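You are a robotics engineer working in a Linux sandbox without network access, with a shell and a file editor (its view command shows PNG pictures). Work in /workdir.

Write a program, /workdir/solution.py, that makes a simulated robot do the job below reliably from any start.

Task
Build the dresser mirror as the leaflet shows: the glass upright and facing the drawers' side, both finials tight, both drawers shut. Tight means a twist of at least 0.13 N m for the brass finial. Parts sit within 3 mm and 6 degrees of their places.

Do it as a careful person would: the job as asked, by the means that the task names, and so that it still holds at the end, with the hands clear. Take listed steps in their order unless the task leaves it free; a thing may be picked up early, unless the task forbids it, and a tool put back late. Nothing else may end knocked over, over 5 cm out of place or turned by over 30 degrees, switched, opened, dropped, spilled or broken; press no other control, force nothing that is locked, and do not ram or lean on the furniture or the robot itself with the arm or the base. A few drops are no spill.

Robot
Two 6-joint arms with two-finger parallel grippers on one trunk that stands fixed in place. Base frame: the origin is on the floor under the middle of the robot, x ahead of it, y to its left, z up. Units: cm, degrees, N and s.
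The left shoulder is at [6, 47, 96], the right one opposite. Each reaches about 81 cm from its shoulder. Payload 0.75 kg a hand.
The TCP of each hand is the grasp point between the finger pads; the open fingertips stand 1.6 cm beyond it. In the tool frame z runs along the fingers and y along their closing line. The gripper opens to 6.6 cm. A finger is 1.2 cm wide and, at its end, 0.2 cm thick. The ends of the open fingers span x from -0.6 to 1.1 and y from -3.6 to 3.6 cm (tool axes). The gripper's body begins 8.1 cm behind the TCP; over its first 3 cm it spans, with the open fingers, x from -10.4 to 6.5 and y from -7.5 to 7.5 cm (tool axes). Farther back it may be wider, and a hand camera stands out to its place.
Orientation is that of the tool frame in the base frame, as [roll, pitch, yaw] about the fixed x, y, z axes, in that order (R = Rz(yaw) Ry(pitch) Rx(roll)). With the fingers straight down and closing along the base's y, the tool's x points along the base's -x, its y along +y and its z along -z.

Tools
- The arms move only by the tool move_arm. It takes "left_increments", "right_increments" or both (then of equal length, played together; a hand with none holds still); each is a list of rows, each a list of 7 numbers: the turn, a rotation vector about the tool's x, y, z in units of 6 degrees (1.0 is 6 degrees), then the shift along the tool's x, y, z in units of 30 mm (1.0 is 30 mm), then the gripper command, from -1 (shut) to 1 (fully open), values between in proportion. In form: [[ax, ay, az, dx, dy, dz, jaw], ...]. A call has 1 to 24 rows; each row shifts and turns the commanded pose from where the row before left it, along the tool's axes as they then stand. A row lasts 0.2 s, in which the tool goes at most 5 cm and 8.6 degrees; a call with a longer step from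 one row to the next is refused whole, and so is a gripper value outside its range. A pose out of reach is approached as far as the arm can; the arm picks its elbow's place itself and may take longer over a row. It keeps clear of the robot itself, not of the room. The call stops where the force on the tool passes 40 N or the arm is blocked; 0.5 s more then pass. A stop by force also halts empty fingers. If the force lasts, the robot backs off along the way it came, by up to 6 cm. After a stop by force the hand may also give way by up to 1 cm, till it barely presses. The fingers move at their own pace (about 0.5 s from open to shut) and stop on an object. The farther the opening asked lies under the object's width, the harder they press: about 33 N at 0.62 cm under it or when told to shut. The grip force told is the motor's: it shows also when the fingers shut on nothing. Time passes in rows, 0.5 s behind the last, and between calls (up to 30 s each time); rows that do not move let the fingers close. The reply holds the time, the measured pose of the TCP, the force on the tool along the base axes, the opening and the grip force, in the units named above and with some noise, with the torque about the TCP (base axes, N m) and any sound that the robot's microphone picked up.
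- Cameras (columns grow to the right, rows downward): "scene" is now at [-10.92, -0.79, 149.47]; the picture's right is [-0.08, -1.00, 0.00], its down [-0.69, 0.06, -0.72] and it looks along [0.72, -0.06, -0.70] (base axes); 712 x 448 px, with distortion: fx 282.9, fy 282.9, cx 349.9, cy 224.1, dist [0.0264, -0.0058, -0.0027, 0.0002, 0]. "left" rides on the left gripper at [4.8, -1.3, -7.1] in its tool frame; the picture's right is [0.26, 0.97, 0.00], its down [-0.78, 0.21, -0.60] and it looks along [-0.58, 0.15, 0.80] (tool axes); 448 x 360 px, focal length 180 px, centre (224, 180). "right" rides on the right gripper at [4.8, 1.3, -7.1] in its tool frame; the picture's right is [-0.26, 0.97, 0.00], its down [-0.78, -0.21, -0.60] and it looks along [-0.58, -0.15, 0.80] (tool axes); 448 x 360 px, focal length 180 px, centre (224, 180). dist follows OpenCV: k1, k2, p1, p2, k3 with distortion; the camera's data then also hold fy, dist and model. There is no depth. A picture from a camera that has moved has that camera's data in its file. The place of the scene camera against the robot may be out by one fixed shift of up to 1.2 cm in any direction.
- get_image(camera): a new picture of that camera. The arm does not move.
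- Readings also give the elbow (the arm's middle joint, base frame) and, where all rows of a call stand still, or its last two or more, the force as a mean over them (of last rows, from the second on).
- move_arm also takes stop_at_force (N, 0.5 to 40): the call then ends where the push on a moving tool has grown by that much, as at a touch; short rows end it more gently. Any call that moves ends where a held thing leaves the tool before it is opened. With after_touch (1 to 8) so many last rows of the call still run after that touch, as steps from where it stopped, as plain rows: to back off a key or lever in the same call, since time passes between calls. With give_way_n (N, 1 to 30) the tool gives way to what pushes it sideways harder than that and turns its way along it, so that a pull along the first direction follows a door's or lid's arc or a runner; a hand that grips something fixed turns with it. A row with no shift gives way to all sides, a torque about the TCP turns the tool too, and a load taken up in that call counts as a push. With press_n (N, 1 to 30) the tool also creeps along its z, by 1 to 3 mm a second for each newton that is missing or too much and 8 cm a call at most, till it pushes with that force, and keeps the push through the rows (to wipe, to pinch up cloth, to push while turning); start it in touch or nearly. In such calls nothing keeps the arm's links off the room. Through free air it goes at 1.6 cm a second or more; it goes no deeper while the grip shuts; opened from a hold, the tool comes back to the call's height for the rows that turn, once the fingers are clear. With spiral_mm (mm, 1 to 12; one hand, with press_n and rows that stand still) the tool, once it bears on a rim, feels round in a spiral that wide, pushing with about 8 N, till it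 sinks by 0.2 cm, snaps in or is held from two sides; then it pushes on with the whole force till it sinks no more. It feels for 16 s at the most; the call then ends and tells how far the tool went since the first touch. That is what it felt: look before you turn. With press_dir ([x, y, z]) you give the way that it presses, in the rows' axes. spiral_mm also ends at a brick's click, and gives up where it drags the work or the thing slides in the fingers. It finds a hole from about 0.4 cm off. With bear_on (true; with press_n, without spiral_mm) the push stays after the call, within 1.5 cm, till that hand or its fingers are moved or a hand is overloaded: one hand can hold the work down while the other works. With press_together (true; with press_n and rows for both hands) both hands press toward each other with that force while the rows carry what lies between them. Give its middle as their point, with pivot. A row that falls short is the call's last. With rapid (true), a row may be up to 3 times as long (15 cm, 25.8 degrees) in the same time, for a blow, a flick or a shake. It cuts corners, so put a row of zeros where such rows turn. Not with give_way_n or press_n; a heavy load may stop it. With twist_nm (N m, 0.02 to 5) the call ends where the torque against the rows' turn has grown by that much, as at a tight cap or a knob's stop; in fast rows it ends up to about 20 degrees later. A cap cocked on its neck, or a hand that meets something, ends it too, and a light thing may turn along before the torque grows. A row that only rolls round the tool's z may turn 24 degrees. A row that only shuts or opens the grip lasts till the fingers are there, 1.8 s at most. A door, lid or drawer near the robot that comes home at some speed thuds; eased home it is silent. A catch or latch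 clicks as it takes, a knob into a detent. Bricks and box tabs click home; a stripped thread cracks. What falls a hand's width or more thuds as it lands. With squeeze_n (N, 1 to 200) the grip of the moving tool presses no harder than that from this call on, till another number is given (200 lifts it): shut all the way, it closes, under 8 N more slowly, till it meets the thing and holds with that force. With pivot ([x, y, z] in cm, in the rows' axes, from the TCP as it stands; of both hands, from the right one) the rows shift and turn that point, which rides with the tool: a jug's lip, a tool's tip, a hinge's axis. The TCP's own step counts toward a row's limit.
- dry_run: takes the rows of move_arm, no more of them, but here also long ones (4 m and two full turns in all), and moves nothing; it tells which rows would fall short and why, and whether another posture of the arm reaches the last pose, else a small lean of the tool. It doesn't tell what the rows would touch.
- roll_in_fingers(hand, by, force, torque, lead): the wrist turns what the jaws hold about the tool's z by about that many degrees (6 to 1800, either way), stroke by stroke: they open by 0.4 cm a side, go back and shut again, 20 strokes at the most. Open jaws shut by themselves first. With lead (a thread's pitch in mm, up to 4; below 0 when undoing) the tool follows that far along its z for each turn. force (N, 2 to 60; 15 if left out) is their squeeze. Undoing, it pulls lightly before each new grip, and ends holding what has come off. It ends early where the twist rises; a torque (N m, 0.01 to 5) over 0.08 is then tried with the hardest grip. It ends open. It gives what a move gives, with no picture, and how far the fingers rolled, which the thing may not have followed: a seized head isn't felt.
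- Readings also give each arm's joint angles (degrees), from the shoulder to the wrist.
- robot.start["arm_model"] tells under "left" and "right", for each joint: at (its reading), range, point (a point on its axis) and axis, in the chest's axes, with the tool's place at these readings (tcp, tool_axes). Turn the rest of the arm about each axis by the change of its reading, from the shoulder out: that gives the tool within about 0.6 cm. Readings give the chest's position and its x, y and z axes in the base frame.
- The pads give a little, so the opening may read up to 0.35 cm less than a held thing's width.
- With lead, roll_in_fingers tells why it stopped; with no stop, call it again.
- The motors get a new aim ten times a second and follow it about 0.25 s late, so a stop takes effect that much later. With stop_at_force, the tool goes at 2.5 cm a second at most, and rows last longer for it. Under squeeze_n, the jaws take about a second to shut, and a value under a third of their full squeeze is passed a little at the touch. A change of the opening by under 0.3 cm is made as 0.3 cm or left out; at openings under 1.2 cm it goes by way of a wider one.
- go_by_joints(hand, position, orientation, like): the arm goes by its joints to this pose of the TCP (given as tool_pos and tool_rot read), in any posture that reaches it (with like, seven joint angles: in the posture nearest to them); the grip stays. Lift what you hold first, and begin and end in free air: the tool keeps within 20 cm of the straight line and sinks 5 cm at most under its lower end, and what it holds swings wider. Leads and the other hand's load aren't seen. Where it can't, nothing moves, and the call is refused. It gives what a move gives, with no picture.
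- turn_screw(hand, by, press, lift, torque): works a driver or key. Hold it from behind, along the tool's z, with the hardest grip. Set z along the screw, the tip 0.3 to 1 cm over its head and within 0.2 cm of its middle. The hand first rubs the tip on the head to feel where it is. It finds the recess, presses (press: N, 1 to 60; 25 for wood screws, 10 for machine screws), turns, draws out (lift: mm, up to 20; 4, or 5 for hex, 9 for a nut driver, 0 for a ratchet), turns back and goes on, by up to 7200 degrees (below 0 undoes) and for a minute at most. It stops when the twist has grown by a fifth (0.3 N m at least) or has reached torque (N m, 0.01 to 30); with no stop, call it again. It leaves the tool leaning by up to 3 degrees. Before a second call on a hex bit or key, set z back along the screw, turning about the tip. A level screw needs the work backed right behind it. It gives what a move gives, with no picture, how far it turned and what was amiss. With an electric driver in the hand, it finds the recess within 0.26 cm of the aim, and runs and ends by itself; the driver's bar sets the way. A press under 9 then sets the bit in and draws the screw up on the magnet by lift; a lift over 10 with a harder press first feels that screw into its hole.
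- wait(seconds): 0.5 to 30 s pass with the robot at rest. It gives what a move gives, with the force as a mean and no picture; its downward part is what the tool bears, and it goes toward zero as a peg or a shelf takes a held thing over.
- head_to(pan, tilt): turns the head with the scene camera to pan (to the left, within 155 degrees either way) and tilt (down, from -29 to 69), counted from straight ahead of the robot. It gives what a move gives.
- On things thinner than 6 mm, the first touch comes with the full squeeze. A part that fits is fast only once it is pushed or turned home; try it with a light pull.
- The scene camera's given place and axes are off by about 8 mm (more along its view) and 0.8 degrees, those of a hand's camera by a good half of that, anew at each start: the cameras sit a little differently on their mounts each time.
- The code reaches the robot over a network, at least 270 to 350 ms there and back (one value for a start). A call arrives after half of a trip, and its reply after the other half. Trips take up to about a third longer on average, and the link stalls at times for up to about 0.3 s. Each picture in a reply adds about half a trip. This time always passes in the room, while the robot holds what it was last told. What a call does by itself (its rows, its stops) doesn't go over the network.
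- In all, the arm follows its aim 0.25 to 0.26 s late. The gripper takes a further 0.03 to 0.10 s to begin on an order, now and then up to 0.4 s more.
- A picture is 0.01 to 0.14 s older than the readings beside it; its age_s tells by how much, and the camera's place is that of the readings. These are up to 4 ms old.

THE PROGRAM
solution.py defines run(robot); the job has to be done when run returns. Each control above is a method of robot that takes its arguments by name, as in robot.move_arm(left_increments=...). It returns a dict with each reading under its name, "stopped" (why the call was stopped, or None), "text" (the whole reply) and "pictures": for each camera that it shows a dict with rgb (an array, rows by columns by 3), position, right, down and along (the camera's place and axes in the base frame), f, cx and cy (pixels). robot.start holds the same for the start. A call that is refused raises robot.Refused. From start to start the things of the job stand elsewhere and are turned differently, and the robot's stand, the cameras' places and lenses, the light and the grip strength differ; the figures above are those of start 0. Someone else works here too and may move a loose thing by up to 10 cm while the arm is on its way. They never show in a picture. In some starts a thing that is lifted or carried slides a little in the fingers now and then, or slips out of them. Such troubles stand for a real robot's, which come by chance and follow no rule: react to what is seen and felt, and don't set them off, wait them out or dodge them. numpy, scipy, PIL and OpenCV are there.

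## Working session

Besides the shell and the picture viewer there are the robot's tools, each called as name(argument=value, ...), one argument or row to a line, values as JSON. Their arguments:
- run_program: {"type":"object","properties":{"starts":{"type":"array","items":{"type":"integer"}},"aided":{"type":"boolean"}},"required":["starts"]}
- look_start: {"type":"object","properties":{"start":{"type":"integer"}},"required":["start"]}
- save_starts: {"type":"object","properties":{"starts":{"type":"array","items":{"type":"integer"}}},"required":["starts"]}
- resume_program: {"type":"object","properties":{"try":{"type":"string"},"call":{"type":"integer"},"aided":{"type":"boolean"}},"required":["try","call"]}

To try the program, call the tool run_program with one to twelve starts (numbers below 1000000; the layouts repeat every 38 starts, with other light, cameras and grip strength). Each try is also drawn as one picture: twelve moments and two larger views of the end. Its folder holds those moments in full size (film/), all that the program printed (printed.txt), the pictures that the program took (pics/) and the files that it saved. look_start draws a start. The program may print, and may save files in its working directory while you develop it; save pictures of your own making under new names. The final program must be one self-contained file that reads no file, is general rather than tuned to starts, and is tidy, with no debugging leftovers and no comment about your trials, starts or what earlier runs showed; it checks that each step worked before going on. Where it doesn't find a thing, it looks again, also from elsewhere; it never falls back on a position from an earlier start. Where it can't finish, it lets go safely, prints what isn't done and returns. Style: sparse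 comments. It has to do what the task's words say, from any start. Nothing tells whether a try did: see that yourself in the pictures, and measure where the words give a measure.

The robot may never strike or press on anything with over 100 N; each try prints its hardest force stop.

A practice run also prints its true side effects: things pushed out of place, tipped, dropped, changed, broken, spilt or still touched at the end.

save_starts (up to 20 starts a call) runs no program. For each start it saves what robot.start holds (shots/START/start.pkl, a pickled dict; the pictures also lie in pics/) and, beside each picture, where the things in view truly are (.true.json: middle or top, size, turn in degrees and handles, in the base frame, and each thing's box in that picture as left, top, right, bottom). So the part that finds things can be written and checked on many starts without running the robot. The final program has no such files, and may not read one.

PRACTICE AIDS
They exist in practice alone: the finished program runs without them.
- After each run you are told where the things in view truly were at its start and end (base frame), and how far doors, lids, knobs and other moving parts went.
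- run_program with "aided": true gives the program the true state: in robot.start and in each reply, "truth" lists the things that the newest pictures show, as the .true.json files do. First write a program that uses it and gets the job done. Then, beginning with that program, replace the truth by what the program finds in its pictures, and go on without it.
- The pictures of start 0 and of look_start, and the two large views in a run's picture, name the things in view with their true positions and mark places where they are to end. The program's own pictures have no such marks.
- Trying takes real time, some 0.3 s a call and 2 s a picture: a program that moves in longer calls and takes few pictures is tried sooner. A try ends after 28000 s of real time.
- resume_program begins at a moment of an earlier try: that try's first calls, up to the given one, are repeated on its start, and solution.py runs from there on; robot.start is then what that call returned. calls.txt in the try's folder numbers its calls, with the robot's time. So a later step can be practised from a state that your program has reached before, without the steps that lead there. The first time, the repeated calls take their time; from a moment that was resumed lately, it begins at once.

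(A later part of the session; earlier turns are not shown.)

```bash
cd /workdir/dev/src; cat c_parts.py i_world.py j_find.py
```

```text
# ---------------------------------------------------------------- the kit

PLINTH_TOP, UPRIGHT_LENGTH, TENON, STUD, RAIL_BASE = 5.8, 16.5, 2.0, 2.4, 1.1
MORTISE_X, MORTISE_Y, GROOVE_END, PIN_Z = 8.8, 1.2, 8.72, 7.38
DRAWER_X, DRAWER_Z, DRAWER_LENGTH, PLINTH_FRONT = 3.5, 1.5, 8.58, -5.2
FINIAL_BELT, PITCH, BOARD_THICKNESS = 2.1, 0.1, 0.9
BLOCKS = (25.03, 11.5)
BOTH = (-1, 1)


def plinth_solids():
    solids = box(-11.2, 11.2, -5.2, 5.2, 0.8, PLINTH_TOP, WOOD)
    for s in BOTH:
        x = s * MORTISE_X
        solids += box(x - 0.73, x + 0.73, MORTISE_Y - 0.73, MORTISE_Y + 0.73, 5.79, 5.805, HOLE)
        solids += box(s * 0.54, s * 6.46, -5.205, -5.19, 1.65, 4.78, HOLE)
    return solids


def upright_solids():
    """Origin at the tenon's shoulder, groove toward +x."""
    solids = box(-1.1, 1.1, -1, 1, 0, GROOVE_END, WOOD) + box(-1.1, 0.52, -1, 1, GROOVE_END, UPRIGHT_LENGTH, WOOD)
    for s in BOTH:
        solids += box(0.52, 1.1, s * 0.42, s, GROOVE_END, UPRIGHT_LENGTH, WOOD)
    solids += box(-0.73, 0.73, -0.73, 0.73, 0, -TENON, PALE, taper=0.05)
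    return solids + lathe([(UPRIGHT_LENGTH, 0.26), (UPRIGHT_LENGTH + STUD, 0.26)], BRASS, sides=12)


def mirror_solids():
    """Origin at the middle of the lower edge, glass toward -y."""
    solids = arch(6.02, 1.28, 11.95, 13.04, 14.2, WOOD) + box(-6.02, 6.02, -0.65, 0.65, 0.1, 1.26, WOOD)
    solids += box(-6.02, 6.02, -0.1, 0, 1.26, 11.95, GLASS) + box(-6.02, 6.02, 0, 0.1, 1.26, 11.95, GLASS)
    for s in BOTH:
        solids += box(s * 6.02, s * 7.19, -0.7, 0.7, 0, 13.18, WOOD)
        solids += lathe([(7.19, 0.26), (8.2, 0.26)], BRASS, shift(z=PIN_Z) @ turn(Y, s * 90 * DEG), 12)
    return solids


def rail_solids():
    solids = box(-10.4, 10.4, -1.2, 1.2, 0, RAIL_BASE, WOOD) + arch(4.91, 1.16, 1.05, RAIL_BASE, 3.6, WOOD)
    for s in BOTH:
        solids += lathe([(-0.005, 0.38), (RAIL_BASE + 0.005, 0.38)], HOLE, shift(s * MORTISE_X), 12)
    return solids


def drawer_solids():
    """Origin at the bottom behind the front panel, box toward +y; the back is bevelled."""
    half, low, high, back = 2.885, 0.1, 3.12, DRAWER_LENGTH - 0.15
    solids = box(-3.15, 3.15, -0.64, 0, 0, 3.48, WOOD) + box(-half, half, 0, back, low, 0.45, PALE)
    solids += box(-half, half, 8.0, back, 0.45, high, PALE)
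    for s in BOTH:
        solids += box(s * (half - 0.41), s * half, 0, 8.0, 0.45, high, PALE)
    solids.append(Solid(*[[(d - half, y, low + d), (half - d, y, low + d), (half - d, y, high - d), (d - half, y, high - d)]
                          for y, d in ((back, 0), (DRAWER_LENGTH, 0.15))], PALE))
    knob = [(0, 0.25), (0.45, 0.25), (1.05, 0.6), (1.48, 0.52)]
    return solids + lathe(knob, BRASS, shift(0, -0.6, 1.73) @ turn(X, 90 * DEG), 12)


def finial_solids():
    """Origin in the middle of the foot."""
    body = [(0, 0.9), (0.35, 0.9), (0.7, 0.6), (1.55, 1.2), (2.65, 1.2), (3.0, 0.75), (3.25, 0.25), (3.5, 0.35),
            (3.7, 0.12)]
    return lathe(body, BRASS, sides=20) + lathe([(-0.005, 0.28), (0.01, 0.28)], HOLE, sides=12)


def board_solids():
    """Origin in the middle of the top, x along it to the robot's right."""
    solids = box(-37, 37, -16, 16, -BOARD_THICKNESS, 0, BOARD)
    for x in (-29, -19):
        solids += box(x - 0.5, x + 0.5, -13, -2, 0, 0.8, PALE)
    for s, t in itertools.product(BOTH, BOTH):
        x = BLOCKS[0] + 5 * s
        solids += box(x - 0.8, x + 0.8, BLOCKS[1] + 0.75 * t, BLOCKS[1] + 1.96 * t, 0, 1.6, PALE)
    for x in (27, 33):
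        solids += lathe([(0, 0.27), (1.0, 0.27)], PALE, shift(x, -9), 12)
    return solids


SHAPES = {"plinth": Shape(plinth_solids(), shaded=0.8), "upright": Shape(upright_solids()),
          "mirror": Shape(mirror_solids()), "rail": Shape(rail_solids()), "drawer": Shape(drawer_solids()),
          "finial": Shape(finial_solids(), 0.1), "board": Shape(board_solids(), 0.3)}


# ---------------------------------------------------------------- the scene

TABLE_SPAN, LEAFLET_SPAN = (-82, 77, -20.4, 60, -4, -BOARD_THICKNESS), (-58, 5, 23, 48, -1, 27)
TABLE_SHAPE = Shape(box(*TABLE_SPAN, TABLE), 50)
BOARD_HEIGHT = 74.9
# How a fitted part can move: its play, the height about which it turns, and the way in which it is free.
PLAY = {"upright": (spread6((0.04, 0.04, 0.04), (0.12, 0.12, 1.2)), 0, []),
        "mirror": (spread6((0.15, 0.08, 0.06), (3, 0.2, 0.4)), PIN_Z, [3]),
        "rail": (spread6((0.09, 0.09, 0.05), (0.5, 0.2, 0.4)), 0, []),
        "finial": (spread6((0.08, 0.08, 0.15), 0.7), 0, [2]),
        "drawer": (spread6((0.1, 0.4, 0.06), (1, 0.5, 1)), 0, [1])}


class Part(Frame):
    def __init__(self, belief, kind):
        super().__init__(belief, None, np.eye(4), np.zeros(6))
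        self.kind, self.shape, self.boxes = kind, SHAPES[kind], boxes_of(SHAPES[kind])
        self.centre = (self.shape.low + self.shape.high) / 2
        self.known = self.seen = self.examined = self.doubted = self.fitted = self.done = False
        self.seat, self.attempts = None, 0
        self.failures = np.zeros((2, len(GRASPS[kind].tool) if kind in GRASPS else 0))

    def middle(self):
        return apply(self.pose(), self.centre)

    def hull(self, margin=0.0):
        return moved(self.pose(), self.boxes, margin)

    def landmarks(self):
        return apply(self.pose(), [s.centre for s in self.shape.solids])


class World:
    """The robot's readings and pictures, and all that follows from them."""

    def __init__(self, robot):
        self.robot, self.belief, self.rng = robot, Belief(), np.random.default_rng(0)
        self.arms = [Arm(self, name) for name in SIDES]
        self.head = Frame(self.belief, None, np.eye(4), spread6((0.7, 0.7, 1.0), 0.7))
        self.head_told = np.eye(4)
        self.board = Part(self.belief, "board")
        kinds = ["plinth", "mirror", "upright", "upright", "rail", "drawer", "drawer", "finial", "finial"]
        self.parts = [Part(self.belief, kind) for kind in kinds]
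        self.plinth, self.mirror, self.rail = self.parts[0], self.parts[1], self.parts[4]
        self.white = {}
        for arm in self.arms:
            arm.take_reading(robot.start)

    def call(self, name, **arguments):
        reply = getattr(self.robot, name)(**arguments)
        for arm in self.arms:
            if arm.name + "_tool_pos" in reply:
                arm.take_reading(reply)
        return reply

    def of_kind(self, kind):
        return [p for p in self.parts if p.kind == kind]

    def known(self):
        return [p for p in [self.board] + self.parts if p.known]

    def other(self, arm):
        return self.arms[arm is self.arms[0]]

    def obstacles(self, arm=None, but=()):
        """Boxes of the furniture and the parts; given an arm, without what it holds and with the other arm."""
        groups = [PLATFORM] + [p.hull() for p in self.parts if p.seen and p not in but and not (arm and p is arm.held)]
        if self.board.known:
            groups += [self.board.hull(), moved(self.board.pose(), boxes([TABLE_SPAN, LEAFLET_SPAN]))]
        if arm:
            other = self.other(arm)
            groups.append(moved(np.eye(4), other.hull(other.angles()), 1.5))
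        return joined(groups)

    def placed(self, without=None):
        """All that pictures can show: the frames, and beside them their shapes with poses."""
        pairs = [(p, (p.shape, p.pose())) for p in self.known()]
        if self.board.known:
            pairs.append((None, (TABLE_SHAPE, self.board.pose())))
        for arm in self.arms:
            if arm is not without:
                frames = links(arm.side, arm.angles())
                pairs += [(None, (HAND_SHAPE, frames[6])), (None, (FOREARM_SHAPE, frames[3]))]
                for s, finger in arm.fingers.items():
                    T = frames[6] @ finger.mean
                    pairs += [(finger, (FINGERS[s], T)), (None, (KNUCKLES[s], T))]
        return tuple(map(list, zip(*pairs)))

    def shoot(self, arm=None):
        """A new picture from that arm's camera, or from the head's."""
        name = arm.name if arm else "scene"
        picture = Picture(self.call("get_image", camera=name)["pictures"][name])
        picture.camera = arm.camera if arm else self.head
        if not arm:
            self.head.mean = picture.told @ inv(self.head_told) @ self.head.mean
            self.head_told = picture.told
        self.balance(picture)
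        return picture

    def balance(self, picture):
        """Sorts the picture's colours, with the board as the measure of grey."""
        C = picture.camera.pose()
        uv = np.mgrid[6:picture.width:12, 6:picture.height:12].reshape(2, -1).T
        material = cast(self.placed()[1], C[:3, 3], picture.rays(C, uv))[1]
        colours = picture.smooth[picture.pixels(uv[material == BOARD])]
        white = self.white.get(picture.camera, np.array([101.0, 105.0, 95.0]))
        tint = np.log((colours + 4) / white)
        colours = colours[np.ptp(tint, axis=1) < 0.25]
        if len(colours) >= 30:
            white = self.white[picture.camera] = np.median(colours, axis=0)
        picture.sort_colours(white)

    def fit(self, picture, frames):
        return Fit(picture, picture.camera, self.placed, frames)

    def holder(self, part):
        return next((arm for arm in self.arms if arm.held is part), None)

    def unsettle(self, part, scale):
        """Allows for the ways in which the part may have moved."""
        if self.holder(part):
            pinch = inv(part.mean) @ shift(*self.holder(part).grasp.pinch)
            part.loosen(scale * spread6((0.25, 0.05, 0.25), (1, 3, 1)), pinch)
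        elif part.fitted:
            play, pivot, free = PLAY[part.kind]
            axes, keep = shift(z=pivot), np.isin(range(6), free)
            offset = gap(np.eye(4), inv(part.seat @ axes) @ part.mean @ axes) * keep
            part.mean = part.seat @ axes @ nudged(np.eye(4), offset) @ inv(axes)
            part.loosen(play * np.where(keep, scale, max(scale, 1)), axes, keep)
        else:
            level_axes = inv(part.pose()) @ shift(*part.middle())
            part.loosen(scale * spread6((0.3, 0.3, 0.01), (0.05, 0.05, 10 / norm(part.shape.high - part.centre))), level_axes)

    def fit_all(self, picture):
        frames, support = self.known(), collections.defaultdict(lambda: Support(1, 0, 0))
        while True:
            fit = self.fit(picture, frames)
            poor = [f for f, s in fit.support.items() if s.share < 0.5]
            if not poor:
                support.update(fit.support)
                return support
            fit.undo()
            worst = min(poor, key=lambda f: fit.support[f].share)
            frames.remove(worst)
            support[worst] = fit.support[worst]

    def absorb(self, picture):
        """Updates the belief from all known parts in the picture; returns how well it bears out each.

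        A part that fits badly may have moved. If the board fits badly, the arm with the camera was misjudged.
        """
        before, support = self.belief.save(), self.fit_all(picture)
        suspects = [self.board] if picture.camera is not self.head and support[self.board].amount > 150 else []
        for part in suspects + sorted(self.parts, key=lambda p: -support[p].amount):
            prior = before
            for scale in (1, 3):
                if support[part].share > 0.8 or support[part].amount < 25:
                    break
                after = self.belief.save()
                self.belief.restore(prior)
                if part is self.board:
                    picture.camera.parent.loosen(0.3 * scale)
                else:
                    self.unsettle(part, scale)
                loosened, trial = self.belief.save(), self.fit_all(picture)
                needed = max(support[part].share + 0.08, 0.75 if part is self.plinth else 0.62)
                if trial[part].share > needed and trial[part].merit > support[part].merit:
                    before, support = loosened, trial
                else:
                    self.belief.restore(after)
        return support


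# ---------------------------------------------------------------- finding things

def resting(kind, *turns):
    """The shape turned about x or y by so many degrees, set down on z = 0 with its middle over the origin."""
    shape, poses = SHAPES[kind], []
    for steps in turns:
        T = np.eye(4)
        for axis, degrees in zip((X, Y, X), steps):
            T = turn(axis, degrees * DEG) @ T
        middle = apply(T, (shape.low + shape.high) / 2)
        poses.append(shift(-middle[0], -middle[1], -apply(T, shape.corners)[:, 2].min()) @ T)
    return np.array(poses)


RESTS = {"plinth": np.eye(4)[None],
         "upright": resting("upright", (0, -90), (0, 90), (90, 0), (-90, 0)),
         "mirror": resting("mirror", (0, 0), (-90, 0), (90, 0)),
         "rail": resting("rail", (0, 0), (103, 0)),
         "drawer": resting("drawer", (0, 0), (182.5, 0), (0, 90, -2), (0, -90, -2), (-90, 0)),
         "finial": resting("finial", (0, -90), (0, 0))}
FIXTURES = {"mirror": [shift(*BLOCKS)],
            "upright": [shift(-15.85, y, 1.9) @ turn(Y, -90 * DEG) for y in (-5, -11)]}
RIMMED_BOARD = Shape(box(-37, 37, -16, 16, -1, 0, BOARD) + box(-45, 45, -20, 23, -1.1, -1, TABLE), 50)


class Skin:
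    """Points spread over what can be seen of a shape, with their normals and hues."""

    def __init__(self, shape, count=260):
        rng, hits, shots = np.random.default_rng(0), [], 60
        centre, radius = (shape.low + shape.high) / 2, norm(shape.high - shape.low) / 2
        for R in Rotation.random(shots, random_state=0).as_matrix():
            rays = np.column_stack([rng.uniform(-0.01, 0.01, (150, 2)), np.ones(150)]) @ R.T
            eye = centre - 100 * radius * R[:, 2]
            depth, material, normal, _ = cast([(shape, np.eye(4))], eye, rays)
            hits.append(np.column_stack([eye + depth[:, None] * rays, normal, HUE[material]])[material != NOTHING])
        hits = rng.permutation(np.vstack(hits))
        self.area = 16 * radius ** 2 * len(hits) / (150 * shots) / count
        self.points, self.normals, self.hues = hits[:count, :3], hits[:count, 3:6], hits[:count, 6].astype(int)


SKINS = {kind: Skin(RIMMED_BOARD, 900) if kind == "board" else Skin(shape) for kind, shape in SHAPES.items()}


class Leftover:
    """The colours in a picture that the known things do not account for."""

    def __init__(self, world, picture):
        self.picture, self.camera = picture, picture.camera.pose()
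        uv = np.mgrid[1:picture.height + 1:3, 1:picture.width + 1:3][::-1]
        depth, material = [a.reshape(uv.shape[1:]) for a in
                           cast(world.placed()[1], self.camera[:3, 3], picture.rays(self.camera, uv.reshape(2, -1).T))[:2]]
        self.depth = np.kron(depth, np.ones((3, 3)))
        self.gain = picture.hues - 0.5
        self.gain[ANY] = 0
        for hue in (RED, BUFF, YELLOW):
            expected = cv2.dilate(np.kron(HUE[material] == hue, np.ones((3, 3), np.uint8)), np.ones((4, 4)))
            self.gain[hue][(expected[:picture.height, :picture.width] > 0) & (self.gain[hue] > 0)] = 0

    def score(self, skin, poses):
        """Pixels of the right hue, less those of a wrong one, that a shape would cover at each pose."""
        local = inv(self.camera) @ poses
        points, normals = apply(local, skin.points), skin.normals @ np.swapaxes(local[:, :3, :3], 1, 2)
        depth = np.maximum(points[..., 2], 1)
        uv = points[..., :2] / depth[..., None] * self.picture.f + self.picture.centre
        pixels = self.picture.pixels(uv)
        size = np.maximum(-np.einsum("nki,nki->nk", points, normals), 0) * self.picture.f ** 2 / depth ** 3
        seen = self.picture.contains(uv, 0) & (depth > 1) & (np.linalg.norm(points, axis=2) < self.depth[pixels] + 1)
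        return 2 * skin.area * (size * seen * self.gain[(skin.hues, *pixels)]).sum(1)


def climb(score, states, widths, rng, keep):
    """Hill climbing from the best of the states; returns them from the best down, with their scores."""
    states = states[np.argsort(-score(states))[:keep]]
    for scale in (1, 0.7, 0.5, 0.3, 0.2, 0.1):
        trials = states[:, None] + scale * np.asarray(widths) * rng.normal(size=(len(states), 14, len(widths)))
        trials[:, 0] = states
        scores = score(trials.reshape(-1, len(widths))).reshape(len(states), -1)
        states = trials[np.arange(len(states)), scores.argmax(1)]
    order = np.argsort(-scores.max(1))
    return states[order], scores.max(1)[order]


def ground_poses(states):
    """Poses on a level from x, y, z and heading."""
    return shifts(states[..., :3]) @ spins(2, states[..., 3])


def find_board(world, picture):
    leftover, board = Leftover(world, picture), world.board
    states = world.rng.uniform((30, -40, BOARD_HEIGHT, -115 * DEG), (75, 40, BOARD_HEIGHT, -65 * DEG), (1500, 4))
    best = climb(lambda s: leftover.score(SKINS["board"], ground_poses(s)), states, (2, 3, 0, 0.06), world.rng, 12)[0][0]
    board.reset(None, ground_poses(best), spread6((1.2, 1.2, 0.3), (0.1, 0.1, 1.5)))
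    board.known = True
    world.balance(picture)
    fit = world.fit(picture, [board])
    board.known = board in fit.support and fit.support[board].share > 0.6
    if not board.known:
        fit.undo()
    return board.known


def level(world, part, points):
    """Height in the board's frame of what bears the part at these places of that frame."""
    on_board = (np.abs(points[..., :2]) < (37, 16)).all(-1)
    height = np.where(on_board, 0, -BOARD_THICKNESS)
    if part.kind == "upright":
        height = np.where((np.abs(points[..., :2] - (-24, -8)) < 5.5).all(-1), 0.8, height)
    if world.plinth.known:
        local = apply(inv(world.plinth.pose()) @ world.board.pose(), points[..., :3] * (1, 1, 0))
        height = np.where((np.abs(local[..., :2]) < (11.2, 5.2)).all(-1), PLINTH_TOP, height)
    return height


def likely_places(world, part, leftovers, rest, near):
    """A few distinct states, in the board's frame, where the part at that rest covers colours left over."""
    skin, B, rng = SKINS[part.kind], world.board.pose(), world.rng
    hue = YELLOW if part.kind == "finial" else RED
    marks, seeds = apply(rest, skin.points[skin.hues == hue]), []
    for leftover in leftovers:
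        uv = np.argwhere(leftover.gain[hue] > 0.2)[:, ::-1]
        if len(uv):
            C, yaw = inv(B) @ leftover.camera, rng.uniform(-math.pi, math.pi, 1200)
            rays = leftover.picture.rays(C, rng.choice(uv, 1200))
            mark = (spins(2, yaw)[:, :3, :3] @ rng.choice(marks, 1200)[..., None])[..., 0]
            mark[::8, 2] += PLINTH_TOP
            spots = C[:3, 3] + rays * ((mark[:, 2] - C[2, 3]) / np.minimum(rays[:, 2], -0.01))[:, None] - mark
            seeds.append(np.column_stack([spots, yaw]))
    states = np.vstack(seeds or [np.zeros((0, 4))])
    ok = (np.abs(states[:, :2] - (0, 2)) < (62, 22)).all(1)
    if near is not None:
        ok &= np.linalg.norm(states[:, :2] - apply(inv(B), near)[:2], axis=1) < 18
    if not ok.any():
        return []

    def score(s):
        s[:, 2] = level(world, part, s)
        return sum(leftover.score(skin, B @ ground_poses(s) @ rest) for leftover in leftovers)

    size = norm(part.shape.high - part.shape.low)
    states, scores = climb(score, states[ok], (0.3 + size / 25, 0.3 + size / 25, 0, 0.1 + 1.5 / size), rng, 50)
    states[:, 2], distinct = level(world, part, states), []
    for state in states[scores > max(0.35 * scores[0], 8)]:
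        if all(norm(state[:2] - s[:2]) > 1 + size / 10 or abs(math.sin(state[3] - s[3])) > 0.4 for s in distinct):
            distinct.append(state)
    return distinct[:3]


def try_place(world, part, T, doubt, pictures):
    """Puts the part at T on the board and fits it to the pictures; returns their support for it."""
    middle = apply(T, part.centre)
    part.reset(world.board, T, doubt, inv(T) @ shift(*middle))
    part.known, supports = True, []
    for picture in pictures:
        supports += world.fit(picture, [part]).support.values()
    shares, amounts, merits = np.reshape(supports, (-1, 3)).T
    return Support(shares @ amounts / max(amounts.sum(), 1), amounts.sum(), merits.sum())


FLAT, ASKEW = spread6((0.4, 0.4, 0.03), (0.2, 0.2, 4)), spread6((0.5, 0.5, 0.5), (7, 7, 5))


def find(world, part, pictures, near=None, share=0.68):
    """Searches pictures that were all taken from where the cameras are now."""
    part.known, saved, trials = False, world.belief.save(), []
    leftovers = [Leftover(world, picture) for picture in pictures]

    def consider(poses, doubt, enough=0.8):
        for T in poses:
            support = try_place(world, part, T, doubt, pictures)
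            colour = sum(leftover.score(SKINS[part.kind], part.pose()[None])[0] for leftover in leftovers)
            world.belief.restore(saved)
            part.known = False
            trials.append((support.merit * (colour > 8 and support.amount > 15), support.share, T, doubt))
        trials.sort(key=lambda t: -t[0])
        return bool(trials) and trials[0][0] > 0 and trials[0][1] > enough

    def ends_swapped(states, rest):
        return [ground_poses(s + (0, 0, 0, a)) @ rest for s in states for a in (0, math.pi)[:1 + (part.kind != "rail")]]

    seat = [] if part.seat is None else [inv(world.board.pose()) @ world.plinth.pose() @ part.seat]
    if not consider(FIXTURES.get(part.kind, []) + seat, FLAT, 0.68):
        for i, rest in enumerate(RESTS[part.kind]):
            good = consider(ends_swapped(likely_places(world, part, leftovers, rest, near), rest), FLAT)
            if good and i == 0 and not part.seen:
                break
        else:
            consider([t[2] for t in trials[:3]], ASKEW)
    world.trials = trials
    if trials and trials[0][0] > 0 and trials[0][1] > share:
        try_place(world, part, *trials[0][2:], pictures)
        part.seen, part.examined, part.doubted = True, near is not None, False
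        if seat and trials[0][2] is seat[0]:
            part.attach(world.plinth)
            part.fitted = True
    return part.known
```

```bash
cd /workdir/dev/src; cat k_grasp.py m_skills.py
```

```text
# ---------------------------------------------------------------- choosing grasps

PAD_X, STAND_OFF, LIFT, FINIAL_HEADINGS = 0.3, 5.0, 4.0, 18
# tool: the hand's pose on the held part; pick: its pose while the fingers shut; pinch: a point of the tool
Grasp = collections.namedtuple("Grasp", "tool pick pinch width opening cost")


def grasps_about(point, closing, width, cost=0.0, depth=1.1, slack=2.4, angles=range(0, 360, 15), lean=0):
    """Grasps that pinch at a point from all round the closing line."""
    base = pose(frame(-Z, np.cross(closing, -Z)) if abs(closing[2]) < 0.5 else frame(Y, np.cross(closing, Y)), point)
    pinch = np.array([PAD_X, 0, depth])
    return [Grasp(*[base @ turn(Y, angle * DEG) @ turn(X, a * DEG) @ turn(Z, flip) @ shift(*-pinch) for a in (0, lean)],
                  pinch, width, min(width + slack + abs(lean) / 20, FULL_OPENING), cost)
            for angle in angles for flip in (0, math.pi)]


def grasp_set(kind, *families):
    """The grasps whose way in is not blocked by the part itself, as a Grasp of arrays."""
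    grasps = Grasp(*map(np.array, zip(*itertools.chain(*families))))
    if kind is None:
        return grasps
    hands = hand_boxes(grasps.pick[:, None] @ shifts(np.outer((0, -1.5, -3, -STAND_OFF), Z)), grasps.opening[:, None])
    return nth(grasps, clearance(hands, boxes_of(SHAPES[kind])).min(1) > 0.3)


def nth(grasps, i):
    return Grasp(*[a[i] for a in grasps])


GRASPS = {
    "plinth": grasp_set(None, *[
        grasps_about((s * x, y, PLINTH_TOP - 0.3), closing, width, abs(angle) / 20, 1.4, 1.1, (angle,))
        for s in BOTH for x, y, closing, width in ((10.36, MORTISE_Y, X, 1.68), (MORTISE_X, 3.56, Y, 3.28))
        for angle in (0, -7, 7, -14, 14, -20, 20)]),
    "upright": grasp_set("upright", *[grasps_about((0, 0, z), Y, 2.0, abs(z - 6) / 10 + depth / 2, depth)
                                      for z in (4.5, 7, 10, 13.5) for depth in (0.5, 1.15)],
                         grasps_about((0, 0, 6), X, 2.2, 0.8, 1.15)),
    "mirror": grasp_set("mirror", *[
        grasps_about((x, 0, 13.0), Y, 1.28, abs(x) / 5 + abs(lean) / 7, 0.9, angles=range(-60, 61, 10), lean=lean)
        for x in (-3, 0, 3) for lean in (0, -8, 8, -16, 16, -24, 24)]),
    "rail": grasp_set("rail", grasps_about((0, 0, 2.45), Y, 1.16, 0, 0.9, angles=range(0, 360, 10)),
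                      *[grasps_about((s * 6.5, 0, 0.75), Y, 2.4, 2, 1.45) for s in BOTH]),
    "drawer": grasp_set("drawer", *[grasps_about((s * 2.685, y, 2.1), X, 0.4, y / 3, 1.0, 1.8)
                                    for s in BOTH for y in (2.0, 2.6, 3.4)],
                        grasps_about((0, 2.8, 2.0), X, 5.77, 5, 0.8)),
    "finial": grasp_set("finial", grasps_about((0, 0, FINIAL_BELT), Y, 2.4, 0, 0.5, angles=(0,)),
                        *[grasps_about((0, 0, FINIAL_BELT), Y, 2.4, cost, depth, slack, range(30, 150, 15))
                          for cost, depth, slack in ((0, 1.1, 2.2), (1, 1.3, 1.1))]),
}
# The edges of the open fingers on a drawer's front, astride its knob.
PUSHES = np.array([pose(frame((0, math.sin(a), -math.cos(a)), Y), (0, -0.63, 1.9)) @ shift(-0.81, 0, -1.65)
                   for a in np.radians([11, 9, 13, 7, 16, 4])])
PUSH_OPENING = 3.2


def grasp_costs(arm, tools, openings, ways, fixed):
    """Cost of each grasp along each way of a part (ways x stages x 4 x 4); the hand is open at the last stage."""
    costs = np.full((len(ways), len(tools)), np.inf)
    i, j = np.nonzero(np.einsum("wk,gk->wg", ways[:, -1, 2, :3], tools[:, :3, 2]) < 0.1)
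    stages = [(k, 0) for k in range(ways.shape[1])][::-1] + [(-1, STAND_OFF / 2)]
    q = np.zeros((0, len(i), 6))
    for k, back in stages:
        step = inverse(arm.side, ways[i, k] @ tools[j] @ shift(z=-back))
        q = np.concatenate([q, step[None]])
        ok = np.isfinite(strain(step)) & (np.abs(step - q[0]).max(1) < 1.2)
        i, j, q = i[ok], j[ok], q[:, ok]
    if len(i):
        room = clearance(arm_boxes(arm.side, q[0], openings[j]), fixed, 1.0)
        i, j, q, room = i[room > 0.1], j[room > 0.1], q[:, room > 0.1], room[room > 0.1]
    if len(i):
        on_the_way = clearance(arm_boxes(arm.side, q[1:], openings[j]), fixed, 1.0).min(0)
        costs[i, j] = np.where(on_the_way > 0.2, strain(q).mean(0) + strain(q).max(0) + 2 - room - on_the_way, np.inf)
    return costs


def lowered(poses):
    """Ways that come down on the poses from above."""
    return np.stack([shift(z=LIFT) @ poses, poses], axis=1)


def alike(part, T):
    """Poses that look the same as T, as far as the grasps tell them apart."""
    if part.kind == "finial" and abs(T[2, 2]) < 0.7:
        return pose(frame(T[:3, 2], Z), T[:3, 3]) @ spins(2, np.radians([0, -9, 9, -18, 18]))
    count = {"finial": FINIAL_HEADINGS, "rail": 2}.get(part.kind, 1)
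    return T @ spins(2, np.arange(count) * 2 * math.pi / count)


def free_spots(world, part, keep_off=(), count=300):
    """Resting poses for a part on the board or the table, well clear of everything else."""
    B, rng, rests = world.board.pose(), world.rng, RESTS[part.kind]
    usual = {"upright": [0, 1], "finial": [0, 1]}.get(part.kind, [0])
    rests = rests[usual + [(rests[:, 2, :3] @ part.pose()[2, :3]).argmax()] * (part.kind != "mirror")]
    states = rng.uniform((-58, -19, 0, -math.pi), (58, 20, 0, math.pi), (40 * count, 4))
    states[::2, :2] = apply(inv(B), rng.uniform((30, -22, 0), (54, 22, 0), (20 * count, 3)))[:, :2]
    states[:, 2] = level(world, part, states)
    poses = ground_poses(states) @ rests[rng.integers(len(rests), size=len(states))]
    outline = apply(poses, list(itertools.product(*zip(part.shape.low, part.shape.high))))
    footprint = states[:, None, :3] + (outline - states[:, None, :3]) * (0.6 if part.kind == "upright" else 1)
    even = np.all([level(world, part, footprint + d) == states[:, 2:3] for d in (X, -X, Y, -Y)], axis=(0, 2))
    poses = B @ poses[even & (outline[..., 1].min(1) > TABLE_SPAN[2] + 1.5)]
    poses = poses[np.linalg.norm(poses[:, None, :2, 3] - SHOULDER[:2] * [(1, 1), (1, -1)], axis=2).min(1) < 62]
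    floor = apply(poses, part.shape.corners)[..., 2].min(1)
    things, halves = joined([world.obstacles(but=[part]), *keep_off])
    tops = things[:, 2, 3] + (np.abs(things[:, 2, :3]) * halves).sum(1)
    room = np.zeros(len(poses))
    for height in np.unique(floor.round()):
        here = floor.round() == height
        above = tops > floor[here].max() + 0.4
        room[here] = clearance(moved(poses[here], part.boxes), (things[above], halves[above]), 3.0)
    return poses[room > 2.2][:count]


def plan_carry(world, part, ways, keep_off=()):
    """First carry on the cheapest route that brings a part along one of the ways.

    Returns the arm, the grasp, the part's pose that the grasp refers to, and either the number of the way or a
    pose to lay the part down in for a new grasp. With keep_off, the part is only cleared away from those boxes.
    """
    grasps, fixed = GRASPS[part.kind], world.obstacles(but=[part])

    def costs(tools, along, among):
        return np.array([grasp_costs(arm, tools, grasps.opening, along, among) for arm in world.arms])

    starts = alike(part, part.pose())
    take = costs(grasps.pick, lowered(starts), fixed) + grasps.cost + part.failures[:, None]
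    give = costs(grasps.tool, ways, world.obstacles(but=world.parts) if keep_off else fixed)
    total, spots = take.min(1) + give.min(1), None
    for count, good_enough in ((300, 6), (1200, 14)):
        if total.min() < good_enough and (spots is not None or not keep_off):
            break
        places = free_spots(world, part, keep_off, count)
        lay = costs(grasps.tool, lowered(places), fixed)
        again = lay + grasps.cost
        onward = give.min(1)
        for _ in range(3):
            rest = np.minimum((again + onward[:, None]).min((0, 2)), 100) + 4
            onward = np.minimum(give.min(1), (lay + rest[:, None]).min(1))
        relayed = take.min(1) + (lay + rest[:, None]).min(1)
        if keep_off and spots is None or relayed.min() < total.min():
            total, spots = relayed, places[(lay + rest[:, None]).argmin(1)]
    if total.min() > (200 if keep_off else 90):
        say('noplan', part.kind, part.middle(), 'take %.1f give %.1f' % (take.min(), give.min()))
        raise Trouble(f"no grasp brings the {part.kind} to its place")
    a, g = np.unravel_index(total.argmin(), total.shape)
    target = int(give[a, :, g].argmin()) if spots is None else spots[a, g]
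    say('plan', part.kind, world.arms[a].name, g, 'cost %.1f' % total.min(), 'take %.1f' % take[a, :, g].min(), 'spot %s' % target[:3, 3] if spots is not None else 'direct')
    return world.arms[a], g, starts[take[a, :, g].argmin()], target


# ---------------------------------------------------------------- looking, taking and laying down

SURVEY_SPOTS = [((-17, -1), (19, -1)), ((-22, 9), (24, -9)), ((-3, 0), (30, 8)), ((-35, -5), (42, -5))]


class Handler(World):
    def go(self, arm, q):
        arm.follow(arm.paced(route(arm, q, self.obstacles(arm))))
        arm.adrift = np.abs(q - arm.angles()).max() > 1.5 * DEG

    def has_room(self, arm, T):
        """Whether the arm reaches a tool pose with room round its links and the hand's body."""
        q = inverse(arm.side, T)
        if np.isnan(q).any() or (q < LOWER).any() or (q > UPPER).any():
            return False
        poses, halves = arm_boxes(arm.side, q, 0)
        return clearance((poses[-6:], halves[-6:]), self.obstacles(arm)) > -0.4

    def angles_for(self, arm, T):
        if not self.has_room(arm, T):
            raise Trouble(f"the {arm.name} arm lacks reach or room")
        return inverse(arm.side, T)

    def go_to_pose(self, arm, T):
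        self.go(arm, self.angles_for(arm, T))

    def withdraw(self, arm):
        if travel(arm.angles(), REST) > 6:
            self.go(arm, REST)

    def approach(self, arm, T, direction, stroke=1.6, gain=0.8):
        q = self.angles_for(arm, T)
        arm.approach(q, direction, stroke)
        arm.learn(q, gain)

    def look(self, arm=None):
        """Takes a picture in and marks the parts that it does not bear out."""
        for hand in self.arms:
            if hand.held and not hand.holds():
                raise Trouble(f"the {hand.held.kind} has slipped from the fingers")
            if hand.held:
                self.unsettle(hand.held, 0.1)
        picture = self.shoot(arm)
        picture.support = self.absorb(picture)
        for part, support in picture.support.items():
            if support.amount > 25 and not 0.45 < support.share < 0.65:
                part.doubted = support.share < 0.5
        return picture

    def sits_well(self, arm):
        """Looks whether the held part lies between the pads about as planned."""
        part, grasp = arm.held, arm.grasp
        support = self.look(arm).support[part]
        off = apply(part.mean @ grasp.tool, grasp.pinch) - grasp.pinch
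        say('  sits', np.round(off, 2), support)
        return support.share > 0.55 and (part.kind != "finial" or norm(off) < 0.7)

    def watch(self, arm, points, distance, slope=65, unlike=()):
        """Brings an empty hand's camera to bear on the points."""
        arm.jaw = FULL_OPENING
        self.go(arm, viewpoint(arm, np.array(points), distance, self.obstacles(arm), slope, unlike))

    def nearest_arm(self, point):
        return self.arms[int(point[1] < 0)]

    def find_board(self):
        """Finds the board by the head's camera, and sets the hands' cameras by it and the large parts."""
        for arm in self.arms:
            self.fit(self.shoot(arm), list(arm.fingers.values()))
            self.withdraw(arm)
        for pan, tilt in ((0, 46), (20, 46), (-20, 46), (0, 35), (0, 58)):
            self.call("head_to", pan=pan, tilt=tilt)
            picture = self.shoot()
            if find_board(self, picture):
                break
        else:
            raise Trouble("the project board is not in sight")
        large = {p: p.seen for p in self.parts if not p.known and p.kind not in ("drawer", "finial")}
        for part in large:
            find(self, part, [picture])
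        for arm, spot in zip(self.arms, SURVEY_SPOTS[0]):
            self.watch(arm, self.patch(*spot), 27, 75)
            self.look(arm)
        for part, seen in large.items():
            part.known, part.seen = False, seen

    def patch(self, x, y):
        return apply(self.board.pose(), [(x + a, y + b, 2) for a in (-8, 8) for b in (-6, 6)])

    def survey(self):
        """Finds all parts that are not known: first round where they were last, then from new places each round."""
        last = [apply(inv(self.board.pose()), p.middle())[:2] for p in self.parts if p.seen and not p.known]
        for spots in [(spot, spot) for spot in last] + SURVEY_SPOTS:
            missing = [p for p in self.parts if not p.known]
            if not missing:
                return
            viewers = []
            for arm, spot in zip(self.arms, spots):
                points = self.patch(*spot)
                if spots[0] is spots[1] and arm is not self.nearest_arm(points.mean(0)):
                    self.withdraw(arm)
                else:
                    viewers.append((arm, points))
            for arm, points in viewers:
                self.watch(arm, points, 27, 75)
            pictures = [self.look()] + [self.look(arm) for arm, _ in viewers]
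            for share, part in itertools.product((0.84, 0.68), missing):
                if not part.known:
                    find(self, part, pictures, share=share)

    def confirm(self, arm, part):
        """Makes sure by the hand's camera that a part still lies as planned."""
        before, middle = part.pose(), part.middle()
        picture = self.look(arm)
        if picture.support[part].share < 0.58 and not part.fitted:
            find(self, part, [picture], middle)
        turned = gap(before, part.pose())[3:]
        if not part.known or norm(part.middle() - middle) > 1.5 or norm(turned) > 20 * DEG:
            raise Trouble(f"the {part.kind} is not where it was")

    def examine(self, part):
        """Seeks a part anew from near by; how a finial lies cannot be told from afar."""
        arm = self.nearest_arm(part.middle())
        self.withdraw(self.other(arm))
        self.watch(arm, part.landmarks(), 13, 65)
        self.unsettle(part, 3)
        if not find(self, part, [self.look(arm)], part.middle()):
            raise Trouble(f"the {part.kind} is not where it was")

    def reach_for(self, arm, part, grasp, stand_off, near):
        """Brings the open fingers round the part, checking by sight on the way."""
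        def tool(back):
            return part.pose() @ grasp.pick @ shift(z=-back)

        def error(back):
            return apply(inv(tool(back)) @ arm.pose(), grasp.pinch) - grasp.pinch

        tolerance = np.array([0.12 if part is self.plinth else 0.25, (grasp.opening - grasp.width) / 8, 0.35])
        self.withdraw(self.other(arm))
        arm.jaw = grasp.opening
        easy = np.isfinite(strain(inverse(arm.side, tool(stand_off)))) and self.has_room(arm, tool(stand_off))
        self.go_to_pose(arm, tool(stand_off if easy else near))
        self.confirm(arm, part)
        for attempt in range(5):
            self.approach(arm, tool(near), tool(0)[:3, 2], gain=2 / (attempt + 2.3))
            if not attempt:
                self.confirm(arm, part)
            if norm(error(near) / tolerance) < 1:
                break
        say('  near', np.round(error(near), 2))
        arm.follow(arm.line(tool(0), 0.5, start=tool(near)), keep_lead=True)
        say('  reached', np.round(error(0), 2))
        if part is self.plinth:
            # A finger that stands on the mortise's rim is rubbed across until it drops in.
            for a, b in ((0, -0.45), (-0.45, 0.45)):
                if error(0)[2] < -0.25:
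                    arm.follow(arm.line(tool(0) @ shift(b), 0.15, start=tool(0) @ shift(a)))
                    say('  rubbed', np.round(error(0), 2))
        elif norm(error(0) / (0.35, 2 * tolerance[1], 0.35)) > 1:
            arm.learn(inverse(arm.side, tool(0)), 0.8)
            self.approach(arm, tool(0), tool(0)[:3, 2], 2.5)

    def take(self, arm, part, g):
        grasp = nth(GRASPS[part.kind], g)
        stand_off, near = (3.2, 1.3) if part is self.plinth else (STAND_OFF, 2.2)
        attempt = self.arms.index(arm), g
        part.failures[attempt] += 1
        self.reach_for(arm, part, grasp, stand_off, near)
        arm.set_jaw(0)
        lean = norm(gap(grasp.tool, grasp.pick)[3:])
        if not -0.6 < arm.opening - grasp.width < 0.3 + 3 * lean or arm.opening < 0.12:
            self.let_go(arm, grasp.opening, near)
            self.unsettle(part, 1)
            part.doubted = part is not self.plinth
            raise Trouble(f"the fingers missed the {part.kind}")
        part.failures[attempt] -= 1
        # The pads square the part up and centre it between them.
        actual, closing = inv(part.pose()) @ arm.pose(), grasp.tool[:3, 1]
        pinch = apply(actual, grasp.pinch)
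        pinch -= closing * ((pinch - apply(grasp.tool, grasp.pinch)) @ closing)
        swing = np.cross(actual[:3, 1], closing)
        at_pinch = pose(rot(swing / np.sinc(norm(swing) / math.pi)) @ actual[:3, :3], pinch)
        part.reset(arm.joints, shift(*grasp.pinch) @ inv(at_pinch), spread6((0.15, 0.06, 0.15), (1.5, 2.5, 1.2)), at_pinch)
        arm.held, arm.grasp, part.fitted = part, grasp, False

    def let_go(self, arm, opening, back=STAND_OFF):
        arm.held = None
        arm.set_jaw(opening)
        for way in (back, back / 2):
            T = arm.pose() @ shift(z=-way)
            if np.isfinite(inverse(arm.side, T)).all():
                return arm.follow(arm.line(T))

    def come_to_rest(self, part, doubt=FLAT):
        """Takes the part to lie flat below where it is."""
        T, rests = inv(self.board.pose()) @ part.pose(), RESTS[part.kind]
        rest = rests[(rests[:, 2, :3] @ T[2, :3]).argmax()]
        middle, R = apply(T, part.centre), T[:3, :3] @ rest[:3, :3].T
        height = 0 if part is self.plinth else level(self, part, middle)
        T = ground_poses(np.array([*middle[:2], height, math.atan2(R[1, 0] - R[0, 1], R[0, 0] + R[1, 1])])) @ rest
        part.reset(self.board, T, doubt, inv(T) @ shift(*apply(T, part.centre)))

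    def lay_down(self, arm, T):
        part, on_board = arm.held, inv(self.board.pose()) @ T

        def tool(height):
            return shift(z=height) @ self.board.pose() @ on_board @ inv(part.mean)

        self.go_to_pose(arm, tool(LIFT))
        self.look(arm)
        self.approach(arm, tool(0.7), -Z)
        arm.follow(arm.line(tool(-0.05), 0.2, start=tool(0.7)), keep_lead=True)
        if not arm.holds():
            raise Trouble(f"the {part.kind} has slipped from the fingers")
        self.come_to_rest(part)
        self.let_go(arm, arm.grasp.opening)
        self.look(arm)

    def put_away(self, arm):
        """Lays the held part down at the nearest spot that suits the grasp."""
        part, opening = arm.held, np.array([arm.grasp.opening])
        for count in (300, 1500):
            spots = free_spots(self, part, count=count)
            costs = grasp_costs(arm, inv(part.mean)[None], opening, lowered(spots), self.obstacles(but=[part]))[:, 0]
            if np.isfinite(costs).any():
                return self.lay_down(arm, spots[(costs + np.linalg.norm(spots[:, :3, 3] - part.middle(), axis=1) / 25).argmin()])
        raise Trouble(f"there is no room to lay the {part.kind} down")

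    def set_down(self, arm):
        """Last resort: lowers the held part until it meets something, and lets go there."""
        part, start = arm.held, arm.pose()
        drops = np.arange(0.5, 40, 0.5)
        room = clearance(moved(shifts(np.outer(drops, -Z)) @ part.pose(), part.boxes), self.obstacles(but=[part]))
        with contextlib.suppress(Trouble):
            arm.follow(arm.line(shift(z=-drops[np.argmax(room < 0)]) @ start, 0.5))
        self.come_to_rest(part, ASKEW)
        part.doubted = True
        self.let_go(arm, arm.grasp.opening)

    def lift(self, arm):
        """Raises the held part; a mirror that binds between its blocks is rocked free. Returns whether it rose."""
        picked = last = arm.pose()
        if arm.held is not self.mirror:
            arm.follow(arm.line(shift(z=LIFT) @ picked))
            return True
        sway, height = np.zeros(3), LIFT / 2
        for _ in range(8):
            goal = shift(*sway + height * Z) @ picked
            arm.follow(arm.line(goal, 0.3, start=last))
            last, lag = goal, picked[:3, 3] + height * Z - arm.pose()[:3, 3]
            say('  lag', height, np.round(lag, 2))
            if lag[2] > 0.7:
                across = self.mirror.pose()[:3, 1]
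                sway = np.clip(-1.25 * sway, -1.3, 1.3) if sway.any() else 0.7 * across * np.sign(lag @ across)
            elif height < LIFT:
                height += LIFT / 4
            else:
                return True
        return False

    def bring(self, part, ways, keep_off=()):
        """Picks a part up, with a change of grasp if need be; returns the arm and the way that it can go."""
        if part.kind == "finial" and not part.examined:
            self.examine(part)
        for _ in range(4):
            arm, g, T, target = plan_carry(self, part, ways, keep_off)
            part.turn_over(T)
            self.take(arm, part, g)
            picked = arm.pose()
            if not (self.lift(arm) and self.sits_well(arm)):
                arm.follow(arm.line(shift(z=0.2) @ picked, 0.6))
                self.come_to_rest(part, ASKEW)
                part.doubted = True
                part.failures[self.arms.index(arm), g] += 1
                self.let_go(arm, arm.grasp.opening)
                raise Trouble(f"the {part.kind} does not come up well in the fingers")
            if isinstance(target, int):
                return arm, target
            self.lay_down(arm, target)
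            if keep_off:
                return None
        raise Trouble(f"the {part.kind} cannot be taken the right way")
```

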